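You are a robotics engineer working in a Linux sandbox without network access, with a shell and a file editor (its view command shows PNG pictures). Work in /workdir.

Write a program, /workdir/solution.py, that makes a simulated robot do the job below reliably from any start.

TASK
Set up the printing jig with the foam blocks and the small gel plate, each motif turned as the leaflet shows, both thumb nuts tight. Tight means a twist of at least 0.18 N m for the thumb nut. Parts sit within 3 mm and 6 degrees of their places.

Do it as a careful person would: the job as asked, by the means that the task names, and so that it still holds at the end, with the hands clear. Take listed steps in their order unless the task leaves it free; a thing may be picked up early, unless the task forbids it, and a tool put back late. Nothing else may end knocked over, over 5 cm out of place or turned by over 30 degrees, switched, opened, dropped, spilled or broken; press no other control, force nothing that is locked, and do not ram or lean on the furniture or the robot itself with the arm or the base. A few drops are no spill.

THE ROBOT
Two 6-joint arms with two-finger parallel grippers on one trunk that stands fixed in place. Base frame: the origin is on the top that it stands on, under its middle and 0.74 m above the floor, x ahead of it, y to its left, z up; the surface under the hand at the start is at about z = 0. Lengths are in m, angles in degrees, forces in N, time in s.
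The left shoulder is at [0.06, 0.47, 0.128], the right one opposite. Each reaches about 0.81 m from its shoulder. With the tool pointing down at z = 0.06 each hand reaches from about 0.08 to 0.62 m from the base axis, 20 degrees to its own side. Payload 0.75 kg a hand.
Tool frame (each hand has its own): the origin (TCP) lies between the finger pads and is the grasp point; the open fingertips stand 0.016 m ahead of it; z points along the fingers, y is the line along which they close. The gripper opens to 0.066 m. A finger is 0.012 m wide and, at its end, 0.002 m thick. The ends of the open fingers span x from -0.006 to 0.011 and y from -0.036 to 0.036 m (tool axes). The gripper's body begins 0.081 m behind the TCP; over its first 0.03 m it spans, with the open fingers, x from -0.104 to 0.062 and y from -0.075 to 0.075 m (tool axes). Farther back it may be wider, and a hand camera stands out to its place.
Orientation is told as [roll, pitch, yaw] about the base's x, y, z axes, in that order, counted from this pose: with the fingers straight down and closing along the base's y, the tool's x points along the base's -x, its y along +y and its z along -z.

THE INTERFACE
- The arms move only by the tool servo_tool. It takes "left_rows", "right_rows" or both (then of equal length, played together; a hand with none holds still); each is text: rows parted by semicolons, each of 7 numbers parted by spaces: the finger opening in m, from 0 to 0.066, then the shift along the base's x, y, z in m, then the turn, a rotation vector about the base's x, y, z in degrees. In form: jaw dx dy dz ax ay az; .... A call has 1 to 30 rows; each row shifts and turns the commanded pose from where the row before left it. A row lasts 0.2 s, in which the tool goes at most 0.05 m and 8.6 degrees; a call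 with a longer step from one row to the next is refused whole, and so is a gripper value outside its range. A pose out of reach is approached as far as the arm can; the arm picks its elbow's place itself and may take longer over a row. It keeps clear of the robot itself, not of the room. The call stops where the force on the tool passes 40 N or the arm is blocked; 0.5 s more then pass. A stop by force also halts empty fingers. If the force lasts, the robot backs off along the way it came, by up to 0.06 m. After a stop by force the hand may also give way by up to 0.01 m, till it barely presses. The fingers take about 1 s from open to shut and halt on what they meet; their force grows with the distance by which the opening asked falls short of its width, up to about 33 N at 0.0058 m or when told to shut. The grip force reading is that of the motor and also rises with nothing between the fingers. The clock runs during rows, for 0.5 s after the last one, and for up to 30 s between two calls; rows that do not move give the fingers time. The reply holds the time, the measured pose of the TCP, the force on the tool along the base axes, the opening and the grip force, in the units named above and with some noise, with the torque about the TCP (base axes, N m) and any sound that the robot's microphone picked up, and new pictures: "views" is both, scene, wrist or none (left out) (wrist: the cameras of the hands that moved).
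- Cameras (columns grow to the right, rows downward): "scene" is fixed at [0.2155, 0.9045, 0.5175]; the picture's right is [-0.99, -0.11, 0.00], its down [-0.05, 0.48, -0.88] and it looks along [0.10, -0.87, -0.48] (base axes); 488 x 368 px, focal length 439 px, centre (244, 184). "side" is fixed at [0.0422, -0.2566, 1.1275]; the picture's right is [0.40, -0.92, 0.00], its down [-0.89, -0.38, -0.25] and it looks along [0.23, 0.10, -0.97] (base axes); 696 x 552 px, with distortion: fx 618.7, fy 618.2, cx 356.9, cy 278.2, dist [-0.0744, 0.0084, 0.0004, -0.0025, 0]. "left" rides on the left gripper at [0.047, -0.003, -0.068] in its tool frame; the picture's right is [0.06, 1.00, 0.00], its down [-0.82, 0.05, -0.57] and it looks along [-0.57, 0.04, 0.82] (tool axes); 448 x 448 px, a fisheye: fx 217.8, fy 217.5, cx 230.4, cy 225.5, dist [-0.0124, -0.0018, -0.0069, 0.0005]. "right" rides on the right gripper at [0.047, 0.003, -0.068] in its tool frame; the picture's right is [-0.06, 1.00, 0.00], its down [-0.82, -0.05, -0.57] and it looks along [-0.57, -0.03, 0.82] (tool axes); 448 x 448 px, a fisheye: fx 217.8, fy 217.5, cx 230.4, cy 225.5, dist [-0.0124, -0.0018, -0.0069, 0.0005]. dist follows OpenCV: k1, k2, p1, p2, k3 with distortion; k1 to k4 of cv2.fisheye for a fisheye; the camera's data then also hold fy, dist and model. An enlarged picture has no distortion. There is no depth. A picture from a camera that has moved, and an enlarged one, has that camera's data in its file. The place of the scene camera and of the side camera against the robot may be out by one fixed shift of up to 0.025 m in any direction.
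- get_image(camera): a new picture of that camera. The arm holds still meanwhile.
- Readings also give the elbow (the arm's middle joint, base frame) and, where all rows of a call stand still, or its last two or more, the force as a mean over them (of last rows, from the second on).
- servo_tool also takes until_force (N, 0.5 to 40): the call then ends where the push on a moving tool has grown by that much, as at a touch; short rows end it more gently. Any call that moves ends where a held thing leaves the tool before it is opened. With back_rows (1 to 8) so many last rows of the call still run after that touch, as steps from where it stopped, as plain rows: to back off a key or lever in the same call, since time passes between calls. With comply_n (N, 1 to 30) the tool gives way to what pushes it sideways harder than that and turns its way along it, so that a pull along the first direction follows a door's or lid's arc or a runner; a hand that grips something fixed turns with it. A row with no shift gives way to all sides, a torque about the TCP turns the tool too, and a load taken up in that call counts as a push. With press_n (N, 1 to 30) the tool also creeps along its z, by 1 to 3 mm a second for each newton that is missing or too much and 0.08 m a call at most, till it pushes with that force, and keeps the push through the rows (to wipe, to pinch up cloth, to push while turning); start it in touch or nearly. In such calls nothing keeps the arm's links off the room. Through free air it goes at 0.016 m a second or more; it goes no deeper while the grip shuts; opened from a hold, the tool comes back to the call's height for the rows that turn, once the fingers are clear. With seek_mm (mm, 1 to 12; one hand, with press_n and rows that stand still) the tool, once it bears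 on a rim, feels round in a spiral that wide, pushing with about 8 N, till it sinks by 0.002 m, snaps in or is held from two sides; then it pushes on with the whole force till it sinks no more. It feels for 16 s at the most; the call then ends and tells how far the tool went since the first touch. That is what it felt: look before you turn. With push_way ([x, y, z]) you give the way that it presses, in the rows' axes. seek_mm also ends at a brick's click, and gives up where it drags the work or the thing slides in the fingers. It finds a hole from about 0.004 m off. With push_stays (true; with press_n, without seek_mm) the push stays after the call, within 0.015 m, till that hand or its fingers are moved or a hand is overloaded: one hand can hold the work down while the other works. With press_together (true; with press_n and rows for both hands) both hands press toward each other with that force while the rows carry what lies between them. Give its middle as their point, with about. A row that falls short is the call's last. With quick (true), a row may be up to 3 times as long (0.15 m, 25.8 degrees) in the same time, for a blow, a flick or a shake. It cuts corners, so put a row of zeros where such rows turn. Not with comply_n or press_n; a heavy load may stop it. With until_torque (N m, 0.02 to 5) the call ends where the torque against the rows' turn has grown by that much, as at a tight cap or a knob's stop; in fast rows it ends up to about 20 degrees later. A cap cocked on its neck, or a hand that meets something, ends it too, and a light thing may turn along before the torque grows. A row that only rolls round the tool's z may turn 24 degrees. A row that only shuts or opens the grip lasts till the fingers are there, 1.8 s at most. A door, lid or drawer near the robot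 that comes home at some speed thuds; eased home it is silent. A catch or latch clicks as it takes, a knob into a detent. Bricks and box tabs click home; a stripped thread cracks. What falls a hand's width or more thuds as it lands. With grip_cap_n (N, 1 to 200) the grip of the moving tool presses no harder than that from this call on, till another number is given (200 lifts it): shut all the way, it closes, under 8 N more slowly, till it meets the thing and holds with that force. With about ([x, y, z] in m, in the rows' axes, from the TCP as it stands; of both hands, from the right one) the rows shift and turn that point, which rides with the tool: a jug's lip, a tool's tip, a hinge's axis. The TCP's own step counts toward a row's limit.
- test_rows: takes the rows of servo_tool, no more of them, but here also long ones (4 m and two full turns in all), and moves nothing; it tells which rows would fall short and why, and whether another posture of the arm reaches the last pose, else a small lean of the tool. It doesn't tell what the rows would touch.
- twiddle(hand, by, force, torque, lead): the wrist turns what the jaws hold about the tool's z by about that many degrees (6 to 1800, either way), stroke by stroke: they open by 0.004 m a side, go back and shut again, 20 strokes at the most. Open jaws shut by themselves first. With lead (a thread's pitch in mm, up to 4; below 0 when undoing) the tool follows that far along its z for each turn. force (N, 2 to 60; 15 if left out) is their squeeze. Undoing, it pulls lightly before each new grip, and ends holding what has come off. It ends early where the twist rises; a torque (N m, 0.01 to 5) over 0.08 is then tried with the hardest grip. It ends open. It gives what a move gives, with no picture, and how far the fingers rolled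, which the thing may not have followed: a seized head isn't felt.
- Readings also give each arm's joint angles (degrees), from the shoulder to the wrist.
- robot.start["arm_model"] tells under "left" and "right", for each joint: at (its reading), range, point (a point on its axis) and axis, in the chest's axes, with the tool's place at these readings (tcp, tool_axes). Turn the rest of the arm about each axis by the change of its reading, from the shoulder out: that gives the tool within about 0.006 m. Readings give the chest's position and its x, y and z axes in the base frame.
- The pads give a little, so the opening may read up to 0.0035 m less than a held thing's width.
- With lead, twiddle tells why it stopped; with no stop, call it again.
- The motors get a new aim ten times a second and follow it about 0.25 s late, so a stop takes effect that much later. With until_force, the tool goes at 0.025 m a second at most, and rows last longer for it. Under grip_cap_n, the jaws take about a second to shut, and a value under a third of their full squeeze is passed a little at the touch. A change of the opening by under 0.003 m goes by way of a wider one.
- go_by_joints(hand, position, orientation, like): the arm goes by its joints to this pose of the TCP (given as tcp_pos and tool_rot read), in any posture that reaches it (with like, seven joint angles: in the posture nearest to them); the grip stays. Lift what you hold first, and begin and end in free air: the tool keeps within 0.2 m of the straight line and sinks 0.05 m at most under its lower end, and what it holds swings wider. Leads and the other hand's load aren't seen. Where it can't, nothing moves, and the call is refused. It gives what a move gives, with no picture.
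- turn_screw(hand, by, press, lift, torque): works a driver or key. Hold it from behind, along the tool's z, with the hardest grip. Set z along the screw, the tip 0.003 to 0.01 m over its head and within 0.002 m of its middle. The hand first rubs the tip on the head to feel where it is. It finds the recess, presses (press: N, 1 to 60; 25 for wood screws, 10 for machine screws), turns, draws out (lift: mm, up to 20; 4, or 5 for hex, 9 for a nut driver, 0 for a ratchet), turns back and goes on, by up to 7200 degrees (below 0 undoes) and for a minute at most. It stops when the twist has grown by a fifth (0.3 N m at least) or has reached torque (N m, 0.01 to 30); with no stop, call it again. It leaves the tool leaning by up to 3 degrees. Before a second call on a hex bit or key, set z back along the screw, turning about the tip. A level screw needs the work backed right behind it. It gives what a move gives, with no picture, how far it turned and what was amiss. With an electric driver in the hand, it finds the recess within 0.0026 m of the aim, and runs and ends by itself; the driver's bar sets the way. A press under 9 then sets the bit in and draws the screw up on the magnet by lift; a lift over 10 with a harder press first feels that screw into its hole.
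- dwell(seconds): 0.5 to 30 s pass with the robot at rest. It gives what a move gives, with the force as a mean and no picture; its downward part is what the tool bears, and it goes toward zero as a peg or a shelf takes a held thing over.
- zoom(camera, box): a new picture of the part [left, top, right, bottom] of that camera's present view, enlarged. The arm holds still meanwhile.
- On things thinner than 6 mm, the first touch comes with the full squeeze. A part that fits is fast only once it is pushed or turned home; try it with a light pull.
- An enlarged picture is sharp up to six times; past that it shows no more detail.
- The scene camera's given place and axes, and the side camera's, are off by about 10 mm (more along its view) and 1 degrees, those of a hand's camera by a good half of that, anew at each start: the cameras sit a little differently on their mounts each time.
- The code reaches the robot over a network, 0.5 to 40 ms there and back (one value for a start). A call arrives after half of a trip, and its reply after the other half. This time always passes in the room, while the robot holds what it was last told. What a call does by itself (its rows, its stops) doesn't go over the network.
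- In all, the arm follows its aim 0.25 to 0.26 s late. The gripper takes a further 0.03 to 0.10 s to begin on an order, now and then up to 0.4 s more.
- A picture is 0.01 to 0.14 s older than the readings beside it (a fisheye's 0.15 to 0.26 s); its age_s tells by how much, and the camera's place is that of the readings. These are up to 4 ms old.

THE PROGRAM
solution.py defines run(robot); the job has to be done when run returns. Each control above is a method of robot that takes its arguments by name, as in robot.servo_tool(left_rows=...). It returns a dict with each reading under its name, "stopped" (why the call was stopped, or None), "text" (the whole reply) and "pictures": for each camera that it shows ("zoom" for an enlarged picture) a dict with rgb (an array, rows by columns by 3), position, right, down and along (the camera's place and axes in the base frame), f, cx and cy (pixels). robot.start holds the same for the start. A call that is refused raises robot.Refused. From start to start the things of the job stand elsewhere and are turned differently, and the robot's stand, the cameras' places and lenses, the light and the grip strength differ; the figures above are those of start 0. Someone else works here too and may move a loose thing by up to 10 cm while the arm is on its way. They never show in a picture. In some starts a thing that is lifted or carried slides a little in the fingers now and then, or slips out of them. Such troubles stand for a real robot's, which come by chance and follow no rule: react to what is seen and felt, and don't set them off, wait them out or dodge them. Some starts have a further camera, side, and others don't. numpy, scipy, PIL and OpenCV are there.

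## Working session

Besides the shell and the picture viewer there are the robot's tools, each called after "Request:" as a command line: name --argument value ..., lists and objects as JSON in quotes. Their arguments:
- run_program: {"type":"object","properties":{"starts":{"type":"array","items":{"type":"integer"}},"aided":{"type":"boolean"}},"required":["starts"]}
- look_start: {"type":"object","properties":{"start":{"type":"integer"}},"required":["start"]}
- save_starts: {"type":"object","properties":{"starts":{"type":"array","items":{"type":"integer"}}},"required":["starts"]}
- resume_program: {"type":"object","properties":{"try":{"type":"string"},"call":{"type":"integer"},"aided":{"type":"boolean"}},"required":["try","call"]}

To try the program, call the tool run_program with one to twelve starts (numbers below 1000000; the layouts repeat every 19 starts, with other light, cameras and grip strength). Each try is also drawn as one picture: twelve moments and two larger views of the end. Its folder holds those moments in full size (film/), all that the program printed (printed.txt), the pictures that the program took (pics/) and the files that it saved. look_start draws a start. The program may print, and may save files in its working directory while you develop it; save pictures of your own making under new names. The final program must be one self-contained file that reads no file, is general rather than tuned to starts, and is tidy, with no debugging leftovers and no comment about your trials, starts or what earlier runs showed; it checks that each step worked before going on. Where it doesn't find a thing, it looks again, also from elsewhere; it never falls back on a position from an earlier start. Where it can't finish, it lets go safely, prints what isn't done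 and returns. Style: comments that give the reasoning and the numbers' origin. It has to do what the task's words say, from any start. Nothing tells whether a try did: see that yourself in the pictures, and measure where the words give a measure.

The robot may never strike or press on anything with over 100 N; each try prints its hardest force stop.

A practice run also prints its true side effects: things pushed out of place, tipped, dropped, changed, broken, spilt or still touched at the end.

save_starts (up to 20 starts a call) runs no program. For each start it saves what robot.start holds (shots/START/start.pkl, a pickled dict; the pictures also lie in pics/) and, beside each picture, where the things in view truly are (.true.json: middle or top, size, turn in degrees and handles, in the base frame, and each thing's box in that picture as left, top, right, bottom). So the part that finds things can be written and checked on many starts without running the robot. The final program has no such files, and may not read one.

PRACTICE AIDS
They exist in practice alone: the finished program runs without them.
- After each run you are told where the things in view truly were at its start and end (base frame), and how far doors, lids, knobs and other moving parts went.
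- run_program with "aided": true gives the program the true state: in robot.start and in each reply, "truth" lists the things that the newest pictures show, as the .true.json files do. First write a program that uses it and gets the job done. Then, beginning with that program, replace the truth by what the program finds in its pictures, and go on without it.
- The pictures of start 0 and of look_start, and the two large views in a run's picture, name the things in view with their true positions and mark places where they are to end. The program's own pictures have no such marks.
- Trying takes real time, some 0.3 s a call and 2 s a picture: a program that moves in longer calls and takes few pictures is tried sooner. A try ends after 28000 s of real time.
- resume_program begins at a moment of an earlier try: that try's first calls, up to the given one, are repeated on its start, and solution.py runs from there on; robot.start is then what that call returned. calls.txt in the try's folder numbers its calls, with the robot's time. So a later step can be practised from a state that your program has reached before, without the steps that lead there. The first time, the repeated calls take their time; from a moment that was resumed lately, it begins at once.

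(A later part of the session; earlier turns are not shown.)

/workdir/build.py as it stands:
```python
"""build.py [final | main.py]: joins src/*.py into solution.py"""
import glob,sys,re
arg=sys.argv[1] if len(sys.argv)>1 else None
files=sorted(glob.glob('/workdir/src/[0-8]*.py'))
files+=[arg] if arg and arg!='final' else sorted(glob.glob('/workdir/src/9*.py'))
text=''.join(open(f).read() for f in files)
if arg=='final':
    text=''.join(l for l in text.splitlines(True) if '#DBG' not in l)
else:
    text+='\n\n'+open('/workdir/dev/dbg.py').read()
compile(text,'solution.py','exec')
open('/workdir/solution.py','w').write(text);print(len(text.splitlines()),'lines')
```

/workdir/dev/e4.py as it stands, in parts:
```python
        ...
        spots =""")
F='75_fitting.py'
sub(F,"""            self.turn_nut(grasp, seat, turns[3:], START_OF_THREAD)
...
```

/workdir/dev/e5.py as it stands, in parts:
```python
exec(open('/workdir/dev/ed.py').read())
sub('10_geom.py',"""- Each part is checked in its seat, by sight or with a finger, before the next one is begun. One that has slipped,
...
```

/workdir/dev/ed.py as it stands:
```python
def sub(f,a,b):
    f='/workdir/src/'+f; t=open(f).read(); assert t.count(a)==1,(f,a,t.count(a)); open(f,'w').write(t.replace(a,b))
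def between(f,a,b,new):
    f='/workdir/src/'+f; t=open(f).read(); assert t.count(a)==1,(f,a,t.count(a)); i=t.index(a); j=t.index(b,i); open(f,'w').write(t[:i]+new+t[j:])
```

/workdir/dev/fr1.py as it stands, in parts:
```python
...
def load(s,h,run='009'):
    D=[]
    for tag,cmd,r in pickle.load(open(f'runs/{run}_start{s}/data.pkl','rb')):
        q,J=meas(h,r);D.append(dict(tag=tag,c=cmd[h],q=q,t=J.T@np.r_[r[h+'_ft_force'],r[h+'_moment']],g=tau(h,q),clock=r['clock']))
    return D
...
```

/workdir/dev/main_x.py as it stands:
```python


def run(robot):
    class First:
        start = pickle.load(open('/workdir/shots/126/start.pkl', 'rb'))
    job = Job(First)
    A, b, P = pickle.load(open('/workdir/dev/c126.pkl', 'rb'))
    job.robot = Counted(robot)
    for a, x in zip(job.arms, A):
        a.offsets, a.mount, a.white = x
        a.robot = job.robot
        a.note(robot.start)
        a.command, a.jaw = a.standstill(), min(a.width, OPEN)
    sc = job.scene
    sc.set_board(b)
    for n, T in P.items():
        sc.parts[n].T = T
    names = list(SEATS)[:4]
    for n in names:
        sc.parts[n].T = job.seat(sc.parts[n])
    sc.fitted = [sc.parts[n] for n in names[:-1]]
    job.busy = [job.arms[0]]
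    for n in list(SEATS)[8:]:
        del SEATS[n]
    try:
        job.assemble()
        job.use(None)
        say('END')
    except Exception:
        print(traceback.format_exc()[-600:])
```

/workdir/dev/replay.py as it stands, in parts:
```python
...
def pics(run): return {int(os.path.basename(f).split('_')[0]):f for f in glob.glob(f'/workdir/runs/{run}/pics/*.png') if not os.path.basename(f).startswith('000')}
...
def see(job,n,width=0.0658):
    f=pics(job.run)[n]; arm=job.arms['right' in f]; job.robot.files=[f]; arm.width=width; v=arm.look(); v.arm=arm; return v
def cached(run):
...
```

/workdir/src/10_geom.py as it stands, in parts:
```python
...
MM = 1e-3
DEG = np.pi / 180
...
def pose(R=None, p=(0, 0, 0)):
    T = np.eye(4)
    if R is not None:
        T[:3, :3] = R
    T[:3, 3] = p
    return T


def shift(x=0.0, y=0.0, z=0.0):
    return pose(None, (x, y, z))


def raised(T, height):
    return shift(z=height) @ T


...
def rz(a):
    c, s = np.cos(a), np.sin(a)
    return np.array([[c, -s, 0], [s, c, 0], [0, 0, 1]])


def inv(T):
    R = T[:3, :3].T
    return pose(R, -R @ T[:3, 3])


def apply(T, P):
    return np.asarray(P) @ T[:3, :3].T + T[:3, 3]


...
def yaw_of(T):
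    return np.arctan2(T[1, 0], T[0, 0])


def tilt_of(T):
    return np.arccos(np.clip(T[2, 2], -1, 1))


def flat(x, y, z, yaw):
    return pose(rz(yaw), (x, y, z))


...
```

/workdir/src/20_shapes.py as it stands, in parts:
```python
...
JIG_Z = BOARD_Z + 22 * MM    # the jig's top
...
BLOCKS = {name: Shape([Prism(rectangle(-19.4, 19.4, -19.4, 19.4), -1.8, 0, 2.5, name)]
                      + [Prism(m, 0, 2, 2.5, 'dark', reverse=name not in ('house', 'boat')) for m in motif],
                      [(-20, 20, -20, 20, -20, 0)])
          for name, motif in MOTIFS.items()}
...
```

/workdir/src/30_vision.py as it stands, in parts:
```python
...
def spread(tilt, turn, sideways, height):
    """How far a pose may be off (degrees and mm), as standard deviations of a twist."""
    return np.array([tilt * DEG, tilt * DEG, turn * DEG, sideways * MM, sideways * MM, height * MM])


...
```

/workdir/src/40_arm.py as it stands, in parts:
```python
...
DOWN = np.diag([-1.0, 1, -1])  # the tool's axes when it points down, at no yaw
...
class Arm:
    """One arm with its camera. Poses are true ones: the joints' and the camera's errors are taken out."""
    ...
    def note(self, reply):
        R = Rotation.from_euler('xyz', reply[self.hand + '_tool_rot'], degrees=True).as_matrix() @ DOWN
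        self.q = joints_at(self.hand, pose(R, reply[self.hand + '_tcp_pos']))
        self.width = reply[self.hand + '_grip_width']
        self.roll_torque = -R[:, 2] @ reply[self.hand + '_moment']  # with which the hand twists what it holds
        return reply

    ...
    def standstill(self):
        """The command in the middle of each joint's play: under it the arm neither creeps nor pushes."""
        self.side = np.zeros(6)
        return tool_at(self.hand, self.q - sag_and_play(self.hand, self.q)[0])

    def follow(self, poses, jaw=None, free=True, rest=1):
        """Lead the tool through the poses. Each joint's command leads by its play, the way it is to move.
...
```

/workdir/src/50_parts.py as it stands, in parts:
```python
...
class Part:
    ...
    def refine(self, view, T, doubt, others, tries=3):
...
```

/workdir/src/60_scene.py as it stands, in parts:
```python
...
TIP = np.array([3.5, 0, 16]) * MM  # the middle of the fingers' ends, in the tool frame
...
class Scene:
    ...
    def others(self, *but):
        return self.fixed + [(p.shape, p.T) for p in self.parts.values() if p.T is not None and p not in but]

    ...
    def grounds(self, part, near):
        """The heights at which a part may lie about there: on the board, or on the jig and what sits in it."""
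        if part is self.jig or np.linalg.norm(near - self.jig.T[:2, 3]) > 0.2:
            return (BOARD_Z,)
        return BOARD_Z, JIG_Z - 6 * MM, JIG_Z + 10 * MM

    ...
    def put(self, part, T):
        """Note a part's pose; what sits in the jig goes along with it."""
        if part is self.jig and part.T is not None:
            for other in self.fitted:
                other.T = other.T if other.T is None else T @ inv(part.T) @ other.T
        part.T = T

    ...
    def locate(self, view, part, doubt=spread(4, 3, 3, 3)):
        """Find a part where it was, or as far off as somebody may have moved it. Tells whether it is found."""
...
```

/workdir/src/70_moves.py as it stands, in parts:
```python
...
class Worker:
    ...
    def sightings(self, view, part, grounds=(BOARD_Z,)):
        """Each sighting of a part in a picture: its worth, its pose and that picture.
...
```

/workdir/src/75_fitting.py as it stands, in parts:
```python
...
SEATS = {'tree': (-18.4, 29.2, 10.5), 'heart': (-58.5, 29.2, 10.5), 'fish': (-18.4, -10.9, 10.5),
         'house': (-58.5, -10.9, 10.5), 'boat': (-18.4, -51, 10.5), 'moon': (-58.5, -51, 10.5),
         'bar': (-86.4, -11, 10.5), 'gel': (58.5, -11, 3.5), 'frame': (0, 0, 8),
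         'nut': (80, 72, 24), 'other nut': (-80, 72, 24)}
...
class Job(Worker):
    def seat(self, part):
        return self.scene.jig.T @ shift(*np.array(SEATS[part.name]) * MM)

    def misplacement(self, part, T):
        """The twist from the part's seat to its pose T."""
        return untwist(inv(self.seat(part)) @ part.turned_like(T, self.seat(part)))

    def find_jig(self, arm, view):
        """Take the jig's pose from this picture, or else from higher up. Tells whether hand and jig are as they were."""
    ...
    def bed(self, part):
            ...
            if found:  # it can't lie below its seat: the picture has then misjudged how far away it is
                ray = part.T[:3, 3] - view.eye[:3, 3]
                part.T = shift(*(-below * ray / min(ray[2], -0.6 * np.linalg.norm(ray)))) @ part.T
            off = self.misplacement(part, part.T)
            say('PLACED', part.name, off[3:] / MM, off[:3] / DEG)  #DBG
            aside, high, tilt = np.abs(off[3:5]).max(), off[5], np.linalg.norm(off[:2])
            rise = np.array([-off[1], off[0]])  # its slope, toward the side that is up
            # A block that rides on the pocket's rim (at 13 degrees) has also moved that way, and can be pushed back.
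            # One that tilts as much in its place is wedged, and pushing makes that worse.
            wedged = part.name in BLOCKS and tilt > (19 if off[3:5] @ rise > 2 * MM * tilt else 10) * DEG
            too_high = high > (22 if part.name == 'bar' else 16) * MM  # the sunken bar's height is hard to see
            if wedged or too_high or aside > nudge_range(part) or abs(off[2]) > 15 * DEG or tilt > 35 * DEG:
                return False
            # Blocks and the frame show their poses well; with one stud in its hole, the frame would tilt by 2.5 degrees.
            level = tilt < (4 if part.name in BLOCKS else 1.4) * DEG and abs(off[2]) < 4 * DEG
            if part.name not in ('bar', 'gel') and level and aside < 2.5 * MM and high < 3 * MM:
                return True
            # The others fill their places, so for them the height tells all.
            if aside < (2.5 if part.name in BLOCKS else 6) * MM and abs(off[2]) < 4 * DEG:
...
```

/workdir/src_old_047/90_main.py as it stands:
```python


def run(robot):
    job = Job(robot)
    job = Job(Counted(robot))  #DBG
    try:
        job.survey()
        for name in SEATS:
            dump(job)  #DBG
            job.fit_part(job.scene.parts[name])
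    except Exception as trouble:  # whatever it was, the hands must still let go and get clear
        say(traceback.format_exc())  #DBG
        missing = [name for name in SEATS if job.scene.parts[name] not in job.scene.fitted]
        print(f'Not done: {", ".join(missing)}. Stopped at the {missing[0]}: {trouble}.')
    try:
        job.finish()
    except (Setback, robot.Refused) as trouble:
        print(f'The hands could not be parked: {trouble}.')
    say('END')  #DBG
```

View /workdir/dev/s.png

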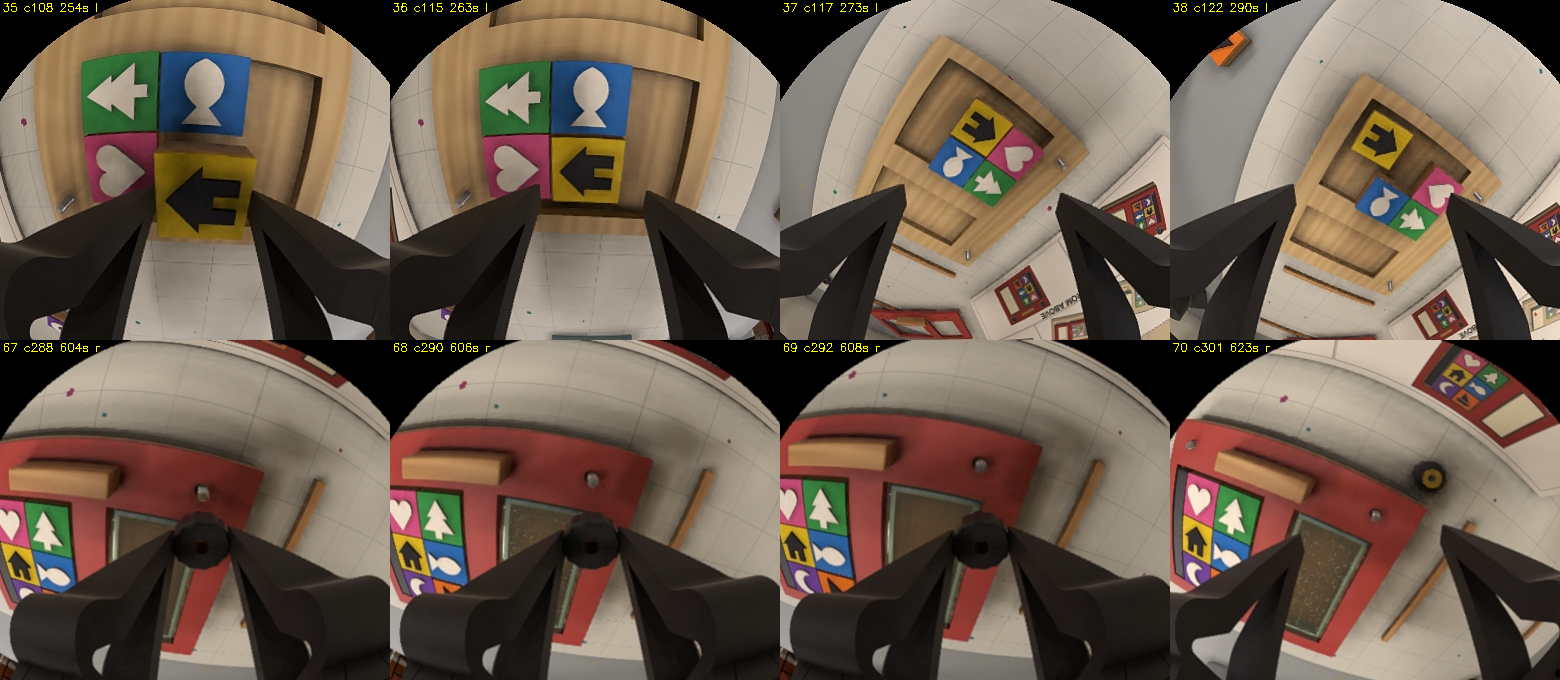

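Request:
save_starts --starts '[142,151]'

```text
shots/142: start.pkl, pics/000_scene.true.json, pics/000_right.true.json, pics/000_left.true.json, pics/000_side.true.json
shots/151: start.pkl, pics/000_scene.true.json, pics/000_right.true.json, pics/000_left.true.json, pics/000_side.true.json
```

```bash
cd /workdir && cat dev/x_head.py; echo ------; cat dev/x_base.py; cat > dev/r17.py <<'E'
exec(open('/workdir/dev/replay.py').read())
job=cached('061_start151'); sc=job.scene
K=sorted(pics('061_start151'))
order=list(SEATS)[:4]
for n in (36,37):
    v=see(job,K[n],.044 if n==36 else .0658)
    for b in order: sc.parts[b].T=job.seat(sc.parts[b])
    sc.fitted=[sc.parts[b] for b in order[:3]]
    job.find_jig(v.arm,v); p=sc.parts['house']
    for dz in (0,3,5,7):
      for d in (spread(4,3,3,3),spread(1,2,2.5,.5))[:1+(dz==0)]:
        f=p.refine(v,raised(job.seat(p),dz*MM),d,sc.others(p)); o=job.misplacement(p,f.T); print(n,dz,f.seen,round(f.share,2),o[3:]/MM,o[:3]/DEG)
E
python3 dev/r17.py
```

```text
import numpy as np
def show(tag, r):
    t = r.get('truth', [])
    n = min((x for x in t if 'nut' in x['name']), key=lambda x: np.linalg.norm(np.subtract(x['centre'], r['left_tcp_pos'])), default=None)
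    j = [x for x in t if 'jig' in x['name']]
    mm = lambda v: ' '.join('%.1f' % (1000 * a) for a in v)
    m0 = lambda v: ' '.join('%.0f' % (1000 * a) for a in v)
    with open('say.txt', 'a') as f:
        print(tag, r['clock'], '|', mm(r['left_tcp_pos']), '|', *r['left_tool_rot'], '| w', mm([r['left_grip_width']]), '| nut', m0(n['centre']), n['yaw'], 'rel %.0f' % ((n['yaw'] - r['left_tool_rot'][2]) % 360), 'tilt', n['tilt'], m0(n['foot_top_z']), '| jig', j and m0(j[0]['centre']), r.get('stopped') and 'STOP' or '', *[l for l in r['text'].splitlines() if 'heard' in l], file=f)
    return r
------


import numpy as np
def show(tag, r):
    t = r.get('truth', [])
    n = min((x for x in t if 'nut' in x['name']), key=lambda x: np.linalg.norm(np.subtract(x['centre'], r['left_tcp_pos'])), default=None)
    j = [x for x in t if 'jig' in x['name']]
    mm = lambda v: ' '.join('%.1f' % (1000 * a) for a in v)
    m0 = lambda v: ' '.join('%.0f' % (1000 * a) for a in v)
    with open('say.txt', 'a') as f:
        print(tag, r['clock'], '|', mm(r['left_tcp_pos']), '|', *r['left_tool_rot'], '| w', mm([r['left_grip_width']]), r['left_gripper_force'], '| nut', m0(n['centre']), n['yaw'], 'rel %.0f' % ((n['yaw'] - r['left_tool_rot'][2]) % 360), 'tilt', n['tilt'], m0(n['foot_top_z']), '| jig', j and m0(j[0]['centre']), r.get('stopped') and 'STOP' or '', *[l for l in r['text'].splitlines() if 'heard' in l], file=f)
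    return r
def bare_arm(robot, hand):
    a = Arm.__new__(Arm)
    a.robot, a.hand, a.offsets, a.jaw = robot, hand, np.zeros(6), 0.0
    a.note(robot.start)
    a.command, a.unsure = a.standstill(), True
    return a

class Last:
    def __init__(self, robot):
        self.robot, self.start, self.reply = robot, robot.start, robot.start
    def servo_tool(self, **kw):
        self.reply = self.robot.servo_tool(**kw)
        return self.reply

def held_nut(r):
    return min((x for x in r['truth'] if 'nut' in x['name']), key=lambda x: np.linalg.norm(np.subtract(x['centre'], r['left_tcp_pos'])))
36 0 81 0.75 [-0.84  0.54 -1.05] [1.14 5.48 0.16]
36 0 80 0.7 [-0.32  0.68 -0.25] [ 0.06 -0.04  0.31]
36 3 99 0.64 [0.08 0.98 2.09] [ 3.28 -0.44  1.37]
36 5 106 0.62 [1.12 1.26 3.94] [ 3.45  2.05 -0.32]
36 7 107 0.62 [1.19 1.26 4.1 ] [ 3.48  1.99 -0.27]
37 0 92 0.85 [-0.4   0.26 -0.81] [-0.42 -0.44  0.62]
37 0 96 0.85 [-0.54  0.18 -0.07] [-0.03  0.02  0.62]
37 3 112 0.82 [-0.58  0.17  0.15] [-0.51  0.36  0.58]
37 5 112 0.82 [-0.97  0.06  2.56] [1.74 2.63 0.6 ]
37 7 112 0.82 [-1.1  -0.02  3.29] [1.8  3.22 0.59]
```

```bash
cd /workdir && cat > dev/r17.py <<'E'
exec(open('/workdir/dev/replay.py').read())
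job=cached('061_start151'); sc=job.scene
K=sorted(pics('061_start151'))
order=list(SEATS)[:4]
for b in order: sc.parts[b].T=job.seat(sc.parts[b])
sc.fitted=[sc.parts[b] for b in order[:3]]; p=sc.parts['house']
for n in (33,35,36,37,38,39):
    v=see(job,K[n],{35:.04,36:.044}.get(n,.0658)); J=sc.jig.T
    f=sc.jig.refine(v,flat(*J[:2,3],JIG_Z,yaw_of(J)),spread(.7,1,2.5,1.5),sc.others(sc.jig))
    print(n,'jig',f.seen,round(f.share,2),f.T[:3,3]/MM,round(yaw_of(f.T)/DEG,1),round(tilt_of(f.T)/DEG,1),'tip in jig',apply(inv(f.T)@v.arm.tool,TIP)/MM)
    if n==33: sc.put(sc.jig,f.T)
v=see(job,K[36],.044);job.find_jig(v.arm,v)
for dz in (0,3,5,7,9):
  for xy in ((0,0),(2,2),(-1,1)):
    p.T=job.seat(p)@shift(xy[0]*MM,xy[1]*MM,dz*MM); ok=sc.locate(v,p); o=job.misplacement(p,p.T); print(dz,xy,ok,o[3:]/MM,o[:3]/DEG)
v=see(job,K[37])
for w,T,_ in job.sightings(v,p,sc.grounds(p,job.seat(p)[:2,3])): o=job.misplacement(p,T); print('seek',w,o[3:]/MM,o[:3]/DEG)
E
python3 dev/r17.py
```

```text
33 jig 334 0.82 [361.09 -51.81  28.41] -90.9 0.0 tip in jig [-35.16  -6.71  66.58]
35 jig 146 0.74 [360.29 -52.01  27.94] -90.9 0.2 tip in jig [-61.17 -12.2   30.25]
36 jig 173 0.84 [360.59 -52.04  28.5 ] -90.8 0.1 tip in jig [-56.96 -13.02  43.21]
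37 jig 331 0.85 [361.17 -51.9   28.17] -91.0 0.1 tip in jig [-59.17 -10.1  120.73]
38 jig 314 0.85 [360.7  -51.86  28.08] -91.0 0.0 tip in jig [-62.48 -52.05 114.11]
39 jig 356 0.79 [360.62 -51.44  28.11] -90.9 0.4 tip in jig [-65.6  -44.81  36.3 ]
0 (0, 0) True [-0.85  0.52 -1.07] [1.13 5.47 0.16]
0 (2, 2) True [-0.79  0.54 -0.93] [1.26 5.39 0.15]
0 (-1, 1) True [-0.84  0.53 -1.02] [1.22 5.53 0.11]
3 (0, 0) True [-1.27  0.44 -2.38] [-0.09 10.22 -0.09]
3 (2, 2) True [-1.24  0.44 -2.33] [ 0.05 10.33 -0.17]
3 (-1, 1) True [-1.24  0.45 -2.34] [ 0.09 10.31 -0.18]
5 (0, 0) True [-1.28  0.44 -2.41] [-0.02 10.26 -0.09]
5 (2, 2) True [-1.27  0.45 -2.41] [-0.7  10.47 -0.05]
5 (-1, 1) True [-1.26  0.44 -2.37] [ 0.   10.23 -0.1 ]
7 (0, 0) True [-1.24  0.45 -2.34] [ 0.01 10.36 -0.18]
7 (2, 2) True [-1.29  0.43 -2.43] [-0.15 10.28 -0.04]
7 (-1, 1) True [-1.28  0.45 -2.43] [-0.69 10.5  -0.05]
9 (0, 0) True [-1.27  0.44 -2.42] [-0.03 10.49 -0.13]
9 (2, 2) True [-1.25  0.45 -2.36] [ 0.21 10.1  -0.18]
9 (-1, 1) True [-1.18  0.44 -2.18] [ 1.13  9.6  -0.28]
seek 0.5925631767216757 [-1.15  0.76  1.88] [3.76 2.71 1.11]
seek 0.5572565091495494 [-1.92  0.2   6.35] [3.2  6.56 1.32]
seek 0.285565924509783 [ 0.17  1.52 -5.89] [-1.16 -0.69  0.62]
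```

```bash
cd /workdir && cat > dev/e6.py <<'E'
exec(open('/workdir/dev/ed.py').read())
F='75_fitting.py'
sub(F,"""            # One that tilts as much in its place is wedged, and pushing makes that worse.
            wedged = part.name in BLOCKS and tilt > (19 if off[3:5] @ rise > 2 * MM * tilt else 10) * DEG
""","""            # One that tilts as much in its place, and so stands high, is wedged; pushing makes that worse.
            riding = off[3:5] @ rise > 2 * MM * tilt
            wedged = part.name in BLOCKS and high > 2 * MM and tilt > (19 if riding else 10) * DEG
""")
E
python3 dev/e6.py
cat > dev/y_base.py <<'E'


def show(tag, r):
    t = r.get('truth', [])
    n = min((x for x in t if 'nut' in x['name']), key=lambda x: np.linalg.norm(np.subtract(x['centre'], r['right_tcp_pos'])), default=None)
    j = [x for x in t if 'jig' in x['name']]
    mm = lambda v: ' '.join('%.1f' % (1000 * a) for a in v)
    m0 = lambda v: ' '.join('%.0f' % (1000 * a) for a in v)
    R = Rotation.from_euler('xyz', r['right_tool_rot'], degrees=True).as_matrix() @ DOWN
    with open('say.txt', 'a') as f:
        print(tag, '| tip', mm(r['right_tcp_pos'] + R @ TIP), '|', *r['right_tool_rot'], '| F', *r['right_ft_force'], '| w', mm([r['right_grip_width']]), '| nut', m0(n['centre']), 'rel %.0f' % ((n['yaw'] - r['right_tool_rot'][2]) % 360), 'tilt', n['tilt'], m0(n['foot_top_z']), '| jig', j and m0(j[0]['centre']), j and j[0]['yaw'], r.get('stopped') and 'STOP' or '', *[l for l in r['text'].splitlines() if 'heard' in l], file=f)
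    return n


class Last:
    def __init__(self, robot):
        self.robot, self.start, self.reply = robot, robot.start, robot.start
    def servo_tool(self, **kw):
        self.reply = self.robot.servo_tool(**kw)
        return self.reply


def bare_arm(robot, hand):
    a = Arm.__new__(Arm)
    a.robot, a.hand, a.jaw = robot, hand, 0.0
    a.offsets = pickle.load(open('/workdir/dev/cache_061_start151.pkl', 'rb'))[0][1][0]
    a.note(robot.start)
    a.command, a.unsure = a.standstill(), True
    return a
E
cat dev/y_base.py - > dev/main_x.py <<'E'


def run(robot):
    L = Last(robot)
    arm = bare_arm(L, 'right')
    show('start', robot.start)
    T0 = arm.tool
    c = apply(T0, TIP)
    for k in range(8):
        try:
            arm.follow([shift(*c) @ pose(rz(-(24 * k + a) * DEG)) @ shift(*-c) @ T0 for a in (8, 16, 24)], free=False, rest=0)
        except Setback:
            show('stop', L.reply)
            break
        show(f'turn {24 * k + 24}', L.reply)
E
python3 build.py dev/main_x.py
```

```text
2236 lines
```

Request:
resume_program --try "061_start151" --call 294 --aided true

```text
start 151: the program ran to its end; ended at 622 s after 8 calls; force stops 0; side effects: pj nut1 is still touched; picture: runs/063_start151/film.png
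truly, at the start (base frame, m): printing jig middle [0.364, -0.048, 0.025], turned -90.0 degrees; pink heart block middle [0.343, 0.385, 0.017], turned -86.0 degrees; green tree block middle [0.36, 0.229, 0.017], turned 119.0 degrees; yellow house block middle [0.451, 0.466, 0.011], turned 52.0 degrees; blue fish block middle [0.439, 0.116, 0.017], turned -80.0 degrees; purple moon block middle [0.538, 0.232, 0.017], turned 151.0 degrees; orange boat block middle [0.119, 0.039, 0.011], turned -112.0 degrees; black lock bar middle [0.511, 0.322, 0.016], turned 59.0 degrees; small gel plate middle [0.332, 0.299, 0.017], turned 93.0 degrees; red paper frame middle [0.514, -0.445, 0.024], turned 44.0 degrees; thumb nut middle [0.253, -0.412, 0.014], turned 168.0 degrees; thumb nut middle [0.253, -0.324, 0.014], turned 169.0 degrees; white work board middle [0.473, -0.048, 0.007], turned -90.0 degrees; leaflet middle [0.622, -0.048, 0.139], turned -90.0 degrees
truly, at the end (base frame, m): printing jig middle [0.364, -0.048, 0.025], turned -90.0 degrees; pink heart block middle [0.394, 0.01, 0.029], turned -90.0 degrees; green tree block middle [0.394, -0.03, 0.029], turned -90.0 degrees; yellow house block middle [0.354, 0.01, 0.029], turned -90.0 degrees; blue fish block middle [0.354, -0.03, 0.029], turned -90.0 degrees; purple moon block middle [0.314, 0.01, 0.029], turned -90.0 degrees; orange boat block middle [0.313, -0.03, 0.029], turned -90.0 degrees; black lock bar middle [0.355, 0.038, 0.028], turned -90.0 degrees; small gel plate middle [0.354, -0.106, 0.029], turned -90.0 degrees; red paper frame middle [0.365, -0.047, 0.041], turned -90.0 degrees; thumb nut middle [0.253, -0.412, 0.014], turned 168.0 degrees; thumb nut middle [0.445, -0.13, 0.051], turned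 -178.0 degrees; white work board middle [0.473, -0.048, 0.007], turned -90.0 degrees; leaflet middle [0.622, -0.048, 0.139], turned -90.0 degrees; folded teal t-shirt middle [0.292, 0.686, 0.03], turned -89.0 degrees; folded teal t-shirt middle [0.298, 0.692, 0.01], turned -91.0 degrees
```

```bash
cd /workdir; cat $(ls -d runs/*_start151 | tail -1)/say.txt
```

```text
start | tip 437.0 -115.6 51.1 | 0.3 1.4 -159.9 | F 3.8 2.8 9.7 | w 24.3 | nut 438 -126 52 rel 167 tilt 3 43 61 | jig 364 -48 25 -90.0 
turn 24 | tip 438.3 -117.5 51.4 | -1.6 0.8 175.7 | F 7.1 5.8 6.2 | w 24.3 | nut 440 -127 52 rel 166 tilt 3 43 61 | jig 364 -48 25 -90.0 
turn 48 | tip 438.9 -118.5 51.5 | -3.0 -0.5 152.0 | F 4.0 2.5 4.7 | w 24.3 | nut 440 -128 52 rel 167 tilt 4 43 61 | jig 364 -48 25 -90.0 
turn 72 | tip 439.8 -119.1 51.7 | -4.2 -2.3 128.0 | F 6.7 5.5 6.8 | w 24.3 | nut 441 -129 52 rel 167 tilt 4 43 61 | jig 364 -48 25 -90.0 
turn 96 | tip 440.1 -119.8 52.1 | -4.2 -4.4 103.9 | F 5.6 3.6 7.0 | w 24.3 | nut 442 -129 52 rel 166 tilt 5 43 61 | jig 364 -48 25 -90.0 
turn 120 | tip 440.5 -120.7 52.2 | -3.2 -6.2 79.8 | F 5.6 2.7 6.7 | w 24.3 | nut 442 -130 52 rel 167 tilt 5 43 61 | jig 364 -48 25 -90.0 
turn 144 | tip 441.3 -120.1 52.5 | -1.8 -8.1 55.7 | F 6.5 3.4 7.3 | w 24.3 | nut 443 -130 52 rel 168 tilt 3 43 61 | jig 364 -48 25 -90.0 
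turn 168 | tip 442.3 -119.0 52.5 | 0.2 -8.8 31.8 | F -1.5 -2.3 9.7 | w 24.2 | nut 444 -130 52 rel 169 tilt 1 43 60 | jig 364 -48 25 -90.0 
turn 192 | tip 444.3 -119.0 50.9 | 2.4 -8.8 7.2 | F -2.6 -5.2 7.3 | w 23.7 | nut 445 -130 51 rel 175 tilt 10 41 61 | jig 364 -48 25 -90.0 
```

```bash
cd /workdir && ls src && wc -l src/* && grep -n "def set_on_stud" -A150 src/75_fitting.py
```

```text
10_geom.py
15_setback.py
20_shapes.py
30_vision.py
40_arm.py
50_parts.py
55_calib.py
60_scene.py
65_plan.py
70_moves.py
75_fitting.py
90_main.py
   104 src/10_geom.py
    13 src/15_setback.py
   192 src/20_shapes.py
   235 src/30_vision.py
   228 src/40_arm.py
   174 src/50_parts.py
    34 src/55_calib.py
   122 src/60_scene.py
   261 src/65_plan.py
   301 src/70_moves.py
   457 src/75_fitting.py
    16 src/90_main.py
  2137 total
294:    def set_on_stud(self):
295-        """Set the held nut on its stud, start the thread, and let it go."""
296-        grasp, arm, part = self.held, self.held.arm, self.held.part
297-        turns = grasp.stroke(self.seat(part))
298-        if len(turns) < 12:
299-            raise Setback(f'the hand has no room to turn the {part.name}')
300-        for attempt, (x, y) in enumerate(STUD_AIMS):
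301-            seat = self.sight_stud(turns[3])
302-            seat0 = seat  #DBG
303-            seat = shift(*((seat @ turns[3] @ grasp.G)[:3, :2] @ (x * MM, y * MM))) @ seat
304-            over = raised(seat @ turns[3], START_OF_THREAD + 4.5 * MM) @ grasp.G
305-            arm.go(arm.over(over, 5 * MM), over, pace=6 * MM)
306-            over = arm.settle(over, 0.8 * MM, TIP)
307-            w0 = ((grasp.carried() - seat0)[:3, 3] @ arm.tool[:3, :3] * (1, 1, -1)) / MM  #DBG
308-            arm.go(raised(over, -7.5 * MM), pace=3 * MM, free=False)
309-            # Off the middle, the nut rests 2 mm higher on the stud's tip. It is not turned before it has sunk.
310-            sunk = START_OF_THREAD + (0.7 + 0.4 * attempt) * MM
311-            say('  touch', self.held_height() / MM)  #DBG
312-            if self.held_height() > sunk:
313-                self.wiggle(raised(over, -7.5 * MM) @ inv(grasp.G), 1.5 * MM)
314-                say('  rubbed', self.held_height() / MM)  #DBG
315-            if self.held_height() > sunk:
316-                continue
317-            w1 = ((grasp.carried() - seat0)[:3, 3] @ arm.tool[:3, :3] * (1, 1, -1)) / MM  #DBG
318-            # The nut doesn't sit in the fingers quite as planned, yet the hand must be able to rise after the stroke.
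319-            while len(turns) > 12 and not arm.reaches(raised(seat @ turns[-1], 20 * MM) @ grasp.G):
320-                turns.pop()
321-            self.turn_nut(grasp, seat, turns[3:], START_OF_THREAD)
322-            w2 = ((grasp.carried() - seat0)[:3, 3] @ arm.tool[:3, :3] * (1, 1, -1)) / MM  #DBG
323-            say('ON STUD', x, y, w0, w1, w2)  #DBG
324-            # A nut that is let go too soon falls off, so the test is strict at first. In case the thread
325-            # has it after all, the nut is turned back, a little beyond where it began, before it is lifted.
326-            if not self.comes_loose((2.7 + 0.2 * attempt) * MM):
327-                return
328-            arm.follow([raised(seat @ T, START_OF_THREAD + 4 * MM) @ grasp.G for T in turns[::2][::-1]], free=False)
329-        self.lift(arm, 15 * MM)
330-        raise Setback(f'the {part.name} does not find its stud')
331-
332-    def turn_nut(self, grasp, seat, turns, height):
333-        """One stroke with the fingers on the nut, which is that far over its seat. Tells whether it got tight."""
334-        arm = grasp.arm
335-        # The command keeps 3 mm under the nut, which sinks 1 mm a turn: that light push starts the thread.
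336-        poses = [raised(seat @ T, height - 3 * MM - i * MM / 90) @ grasp.G for i, T in enumerate(turns)]
337-        i, twists = 0, [0, 0]
338-        while i < len(poses) - 1:
339-            # The twist is read every 24 degrees, and every 4 once the nut drags.
340-            before, i = i, min(i + (1 if twists[-1] > DRAGGING else 6), len(poses) - 1)
341-            arm.follow(poses[i:before:-2][::-1], free=False, rest=0)
342-            arm.roll_torques.append(arm.roll_torque)
343-            twists.append(arm.roll_torque - np.median(arm.roll_torques))  # most readings are of friction alone
344-            (twists[-1] > DRAGGING or i % 42 == 0) and say('  turn', 4 * i, 'M %.3f net %.3f' % (arm.roll_torque, twists[-1]), 'q5', arm.q[5] / DEG, self.misplacement(grasp.part, grasp.carried())[3:] / MM, arm.width / MM)  #DBG
345-            # The second test is for a weak grip, which slips round the nut before it gives the full twist.
346-            if np.mean(twists[-2:]) > TIGHT or np.median(([0] * 9 + twists)[-9:]) > 0.8 * TIGHT:
347-                return True
348-        return False
349-
350-    def nut_height(self, grasp, turn, height):
351-        """How far a nut, last that far over its seat, stands over it now; None if it is not on its stud."""
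352-        arm, part, scene = grasp.arm, grasp.part, self.scene
353-        self.use(arm)
354-        self.travel(arm, arm.over(raised(self.seat(part) @ turn, height) @ grasp.G, HOVER), OPEN)
355-        view = arm.look()
356-        if not self.find_jig(arm, view):
357-            raise Setback('the jig had to be found anew')
358-        # On its stud it can only rise or sink, so a poorer fit will do than anywhere else.
359-        found = part.refine(view, raised(self.seat(part), height), spread(1, 1, 1, 2), scene.others(part))
360-        log('locate', part.name, part.T, (found.T, found.seen, found.share))  #DBG
361-        part.T = found.T
362-        if found.share < 0.55 or found.seen < 25 or np.linalg.norm(self.misplacement(part, part.T)[3:5]) > 3 * MM:
363-            self.seek(part, part.T[:2, 3])
364-        off = self.misplacement(part, part.T)
365-        say('NUT', found.seen, found.share, off[3:] / MM, off[:2] / DEG, 'expected', height / MM)  #DBG
366-        return off[5] if np.linalg.norm(off[3:5]) < 6 * MM else None
367-
368-    def screw(self, part):
369-        """Turn a nut on its stud till it is tight. Tells whether it is; if not, it is to be put on anew."""
370-        strokes = {g: g.stroke(raised(self.seat(part), 4 * MM))
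371-                   for g in all_grasps(self.scene, self.arms, part, turns=(0,))}
372-        grasp = max(strokes, key=lambda g: len(strokes[g]) - 0.15 * g.cost - g.blame() + 5 * (g.arm in self.busy))
373-        self.chosen, turns = grasp, strokes[grasp]
374-        say('screw', grasp.label, 4 * len(turns))  #DBG
375-        arm, opening = grasp.arm, grasp.width + 12 * MM
376-        height, tight, turned = np.clip(self.misplacement(part, part.T)[5], 0, START_OF_THREAD), False, 0
377-        while turns and turned < 12:  # the thread has 6 turns
378-            height = self.nut_height(grasp, turns[-1 if tight else 0], height)
379-            if height is None or (turned > 4 and height > START_OF_THREAD - 1.5 * MM):
380-                return False  # it fell off, or the thread does not take
381-            if tight:
382-                if height < 2.5 * MM:
383-                    return True
384-                break
385-            part.T = raised(self.seat(part) @ turns[0], height)
386-            self.use(arm)
387-            self.travel(arm, arm.over(part.T @ grasp.G, HOVER), OPEN)
388-            turned += len(turns) / 90
389-            with suppress(Setback):  # the next stroke makes up for one that fails
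390-                self.close_on(grasp, opening)
391-                tight = self.turn_nut(grasp, self.seat(part), turns, height)
392-                height = max(0, height - len(turns) / 90 * MM)
393-            self.let_go(arm, opening)
394-        raise Setback(f'the {part.name} does not come down on the frame')
395-
396-    def bring(self, part):
397-        """Pick a part up and take it to its place, or to where it can be gripped for that. Tells which."""
398-        way = [waypoint(x, y, 0, *lean) for x, y, _, *lean in WAYS_IN.get(part.name, ())]
399-        target, final = self.pick(part, self.seat(part), way)
400-        if part.name in NUTS and np.linalg.norm((part.T - self.seat(part))[:2, 3]) < 15 * MM and not self.comes_loose():
401-            return True
402-        if not final:
403-            self.set_down(target)
404-            if part.name not in NUTS and tilt_of(self.source) > 45 * DEG:  # see how it has settled
405-                self.seek(part, target[:2, 3])
406-        elif part.name in NUTS:
407-            self.set_on_stud()
408-        elif part.name == 'frame':
409-            self.hang_frame()
410-        else:
411-            self.insert(inv(self.seat(part)) @ target)
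412-        return final
413-
414-    def fit_part(self, part):
415-        scene, reason, astray, patience = self.scene, 'it does not go in', False, 16
416-        while True:
417-            if patience <= 0:
418-                raise Setback(reason)
419-            self.chosen, patience = None, patience - 1
420-            try:
421-                self.free_hand()
422-                if astray or part.T is None or np.abs(self.misplacement(part, part.T)[3:]).max() > nudge_range(part):
423-                    astray = False  # if it slips on the way, it may well fall into its place
424-                    if not self.bring(part):
425-                        astray = True
426-                        continue
427-                if self.screw(part) if part.name in NUTS else self.bed(part):
428-                    break
429-                astray = True
430-            except Setback as trouble:
431-                reason, patience = trouble, patience - 5 * isinstance(trouble, Lost)
432-                say('SETBACK', trouble)  #DBG
433-                if isinstance(trouble, Cramped):
434-                    with suppress(Setback):
435-                        self.rake(part)
436-            part.failed += [self.chosen] if self.chosen else []
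437-        scene.fitted.append(part)
438-        part.T = flat(*part.T[:2, 3], self.seat(part)[2, 3], yaw_of(part.T))
439-
440-    def missing(self):
441-        return [name for name in SEATS if self.scene.parts[name] not in self.scene.fitted]
442-
443-    def assemble(self):
444-        scene, refitted = self.scene, []
```

```bash
cd /workdir && sed -n 1,60p src/75_fitting.py && sed -n 225,294p src/75_fitting.py && sed -n 440,460p src/75_fitting.py && cat src/90_main.py
```

```text
# ---------------------------------------------------------------- fitting the parts into the jig

# Each part's place in the jig (mm), in the leaflet's order: blocks row by row from the studs, bar, gel, frame, nuts.
SEATS = {'tree': (-18.4, 29.2, 10.5), 'heart': (-58.5, 29.2, 10.5), 'fish': (-18.4, -10.9, 10.5),
         'house': (-58.5, -10.9, 10.5), 'boat': (-18.4, -51, 10.5), 'moon': (-58.5, -51, 10.5),
         'bar': (-86.4, -11, 10.5), 'gel': (58.5, -11, 3.5), 'frame': (0, 0, 8),
         'nut': (80, 72, 24), 'other nut': (-80, 72, 24)}

# The ways in, as (x, y, z in mm from the seat, lean about x and y in degrees). The pockets leave 0.7 mm of play,
# less than the arm's tremor; so each part comes in with room to spare and is pushed against its neighbours or the
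# walls. The arm is soft: a command 3 mm beyond them presses with about 1 N.
WALL_WAY = ((-3, -3, 24), (-3, -3, 6), (-3, 3, 6), (4, 2, 6), (2, 2, -2))
ROW_WAY = ((-3, -3, 24), (-3, -3, 13.5), (-3, 3, 13.5), (-3, 3, 5), (4, 1, 5), (2, 0, -2))
NOOK_WAY = ((-3, -3, 24), (-3, -3, 13.5), (-3, 3, 13.5), (4, 2.5, 13.5), (2, 2, -2))
WAYS_IN = {'tree': WALL_WAY, 'heart': WALL_WAY, 'fish': WALL_WAY, 'house': NOOK_WAY, 'boat': ROW_WAY, 'moon': NOOK_WAY,
           'bar': ((-4, 0, 24), (-4, 0, 13.5), (4, 0, 13.5), (2, 0, -2)),
           # The gel plate dips one corner into its pocket, then that whole long edge. It goes on in a zigzag, as it
           # would jam like a drawer if it kept rubbing on one end wall.
           'gel': ((-4, -4, 22, -2.5, 6), (-4, -4, 11.5, -2.5, 6), (-4, 4, 11.5, -2.5, 6), (-4, 3, 8, 0, 6),
                   (6, -2.5, 8.5, 0, 6), (6, 3, 8.5, 0, 6), (5, 0, 2.5, 0, 3.5), (2, 0, -2))}

# Points of each part's top (mm) at which a finger presses it home and feels how high it lies.
TOUCH_POINTS = {'bar': ((0, -45, 0), (0, 45, 0)), 'gel': ((0, -45, 8.5), (0, 45, 8.5)),
                'frame': ((-57, 72, 0), (57, 72, 0), (16, -55, 0)), **{name: ((0, 0, 2),) for name in BLOCKS}}

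START_OF_THREAD = 6 * MM  # how far over its seat a nut rests on the stud's tip
# Right over its stud, a held nut hides it. These steps back and aside (mm) show it, if the arm reaches them.
STUD_VIEWS = ((16, 0), (24, 0), (32, 0), (20, 0), (8, 20), (8, -20), (0, 22), (0, -22), (-6, 24), (-6, -24))
# The nut's hole takes the stud from about 1 mm off. Each try aims elsewhere (mm, tool axes), most of all along the
# camera's view, as a picture tells distances least well.
STUD_AIMS = ((-0.7, 0), (-1.4, 0), (0, 0), (-1.4, 1), (-1.4, -1), (-2.4, 0), (0, 1), (0, -1), (1, 0), (-0.7, 0))
# Twists on a nut (N m). Seated, it takes 0.0065 more for each degree. TIGHT is the 0.18 asked for, with a margin
# for the reading's noise of 0.04; the fingers begin to slip at about 0.3.
DRAGGING, TIGHT = 0.07, 0.26


def nudge_range(part):
    """From how far a part is pushed to its seat, and not gripped anew. The gel plate slides in from the whole
    ridge between the pockets (28 mm), where the blocks leave the fingers no room to grip it."""
    return (32 if part.name == 'gel' else 16) * MM


def waypoint(x, y, z, about_x=0, about_y=0):
    return pose(rx(about_x * DEG) @ ry(about_y * DEG), np.array([x, y, z]) * MM)


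class Job(Worker):
    def seat(self, part):
        return self.scene.jig.T @ shift(*np.array(SEATS[part.name]) * MM)

    def misplacement(self, part, T):
        """The twist from the part's seat to its pose T."""
        return untwist(inv(self.seat(part)) @ part.turned_like(T, self.seat(part)))

    def find_jig(self, arm, view):
        """Take the jig's pose from this picture, or else from higher up. Tells whether hand and jig are as they were."""
        scene, jig, before = self.scene, self.scene.jig, self.scene.jig.T
        scene.put(jig, flat(*before[:2, 3], JIG_Z, yaw_of(before)))
            level = tilt < (4 if part.name in BLOCKS else 1.4) * DEG and abs(off[2]) < 4 * DEG
            if part.name not in ('bar', 'gel') and level and aside < 2.5 * MM and high < 3 * MM:
                return True
            # The others fill their places, so for them the height tells all.
            if aside < (2.5 if part.name in BLOCKS else 6) * MM and abs(off[2]) < 4 * DEG:
                high = self.press_home(part)
                if high < 2.2 * MM:
                    return high > -3.5 * MM  # else the finger met nothing
            if part.name == 'frame':  # it hangs on the studs, or lies beside them
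                return False
            # Push from the side that stands out or rides up.
            lean = off[3:5] + 20 * MM * rise
            self.nudge(part, np.eye(3)[np.abs(lean).argmax()] * np.sign(lean[np.abs(lean).argmax()]))
        return False

    def unseated(self):
        """The fitted blocks that no longer sit in their places, as a later part or a finger can dislodge one."""
        arm, blocks = self.busy[0], []
        view = self.look_at(arm, apply(self.scene.jig.T, np.array([-40, -11, 0]) * MM), 0.08)  # the big pocket
        self.find_jig(arm, view)
        for part in self.scene.fitted:
            if part.name in BLOCKS:
                # The fit is held level and down, so a block that isn't shows as a poor or a shifted one.
                found = part.refine(view, self.seat(part), spread(1, 2, 2.5, 0.5), ())
                off = self.misplacement(part, found.T)
                say('  sits', part.name, found.seen / part.whole, found.share, off[3:] / MM, off[2] / DEG)  #DBG
                sits = found.share > 0.55 and np.abs(off[3:5]).max() < 2.8 * MM and abs(off[2]) < 5 * DEG
                if found.seen > 0.3 * part.whole and not sits:
                    blocks.append(part)
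        return blocks

    def sight_stud(self, turn):
        """The held nut's seat, from one picture of nut and stud: the jig's pose gives it to a millimetre only."""
        grasp, arm, part = self.held, self.held.arm, self.held.part

        def vantage(back, aside):
            T = arm.over(raised(self.seat(part) @ turn, 14 * MM) @ grasp.G, 6 * MM)
            return shift(*(np.array([-back, aside]) * MM @ unit(T[:3, :2].T * (1, 1, 0)))) @ T

        steps = [step for step in STUD_VIEWS
                 if arm.reaches(vantage(*step)) and self.room_at(arm, vantage(*step)) > 4 * MM]
        for step in steps[:4] or [(0, 0)]:
            self.travel(arm, vantage(*step))
            view = arm.look()
            self.check_hold(view)
            if apply(grasp.G, TIP)[2] > -3.5 * MM:
                raise Setback(f'the {part.name} has slid to the ends of the fingers')
            if not self.find_jig(arm, view):
                continue
            found = fit_around(view, STUD, self.seat(part), spread(0.1, 0.1, 1.5, 0.3), 3, [(NUT, part.T)])
            say('stud', found.seen, found.share, self.misplacement(part, found.T)[3:] / MM)  #DBG
            log('stud', self.seat(part), (found.T, found.seen, found.share))  #DBG
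            if found.seen > 15 and found.share > 0.55:
                return found.T
        return self.seat(part)

    def comes_loose(self, rise=5 * MM):
        """Whether a light pull lifts the held nut by more than rise. If not, the thread has it, and it is let go.

        Of the pull of 7 mm, a loose nut follows 4 or more; a fast one, which lifts the jig's corner, mostly under 2."""
        arm, before = self.held.arm, self.held.arm.tool
        arm.go(raised(before, 7 * MM), pace=3 * MM, free=False)
        say('pull', (arm.tool - before)[2, 3] / MM, 'w', arm.width / MM)  #DBG
        if arm.tool[2, 3] - before[2, 3] > rise or arm.width < self.held.width - 6 * MM:
            return True
        arm.go(before, pace=3 * MM, free=False)
        self.let_go(arm, self.held.width + 12 * MM)
        return False

    def set_on_stud(self):
    def missing(self):
        return [name for name in SEATS if self.scene.parts[name] not in self.scene.fitted]

    def assemble(self):
        scene, refitted = self.scene, []
        while self.missing():
            name = self.missing()[0]
            if name in ('gel', 'frame', 'nut'):  # once the bar is in, nothing shifts any more
                scene.lock()
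            dump(self)  #DBG
            self.fit_part(scene.parts[name])
            if name in (*BLOCKS, 'bar') and len(scene.fitted) > 1:
                with suppress(Setback):  # the next look makes up for this one
                    for part in self.unseated():
                        say('UNSEATED', part.name)  #DBG
                        if refitted.count(part) < 3:  # after that, the closer checks of fit_part are believed
                            refitted.append(part)
                            scene.fitted.remove(part)


def run(robot):
    job = Job(robot)
    job = Job(Counted(robot))  #DBG
    try:
        job.survey()
        job.assemble()
    except Exception as trouble:  # whatever it was, the hands must still let go and get clear
        say(traceback.format_exc())  #DBG
        print(f'Not done: {", ".join(job.missing())}. Stopped at the {job.missing()[0]}: {trouble}.')
    try:
        job.finish()
    except (Setback, robot.Refused) as trouble:
        print(f'The hands could not be parked: {trouble}.')
    say('END')  #DBG
```

```bash
cd /workdir && ls; ls -d */ | head -30; d=$(ls -d */059* 2>/dev/null | head -1); echo $d; for f in $(find . -path '*059_start*' -name printed.txt | sort); do echo == $f; grep -E "touch|rubbed|ON STUD|loose" $f | cut -c1-140; done
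```

```text
build.py
dev
log.sh
pics
res.sh
runs
shots
solution.py
src
src_old_025
src_old_028
src_old_029
src_old_031
src_old_033
src_old_034
src_old_041
src_old_042
src_old_043
src_old_046
src_old_047
src_old_059
start0
dev/
pics/
runs/
shots/
src/
src_old_025/
src_old_028/
src_old_029/
src_old_031/
src_old_033/
src_old_034/
src_old_041/
src_old_042/
src_old_043/
src_old_046/
src_old_047/
src_old_059/
start0/
runs/059_start128
== ./runs/059_start128/printed.txt
== ./runs/059_start129/printed.txt
== ./runs/059_start130/printed.txt
== ./runs/059_start131/printed.txt
== ./runs/059_start132/printed.txt
== ./runs/059_start133/printed.txt
== ./runs/059_start134/printed.txt
== ./runs/059_start135/printed.txt
== ./runs/059_start136/printed.txt
== ./runs/059_start137/printed.txt
== ./runs/059_start138/printed.txt
== ./runs/059_start139/printed.txt
```

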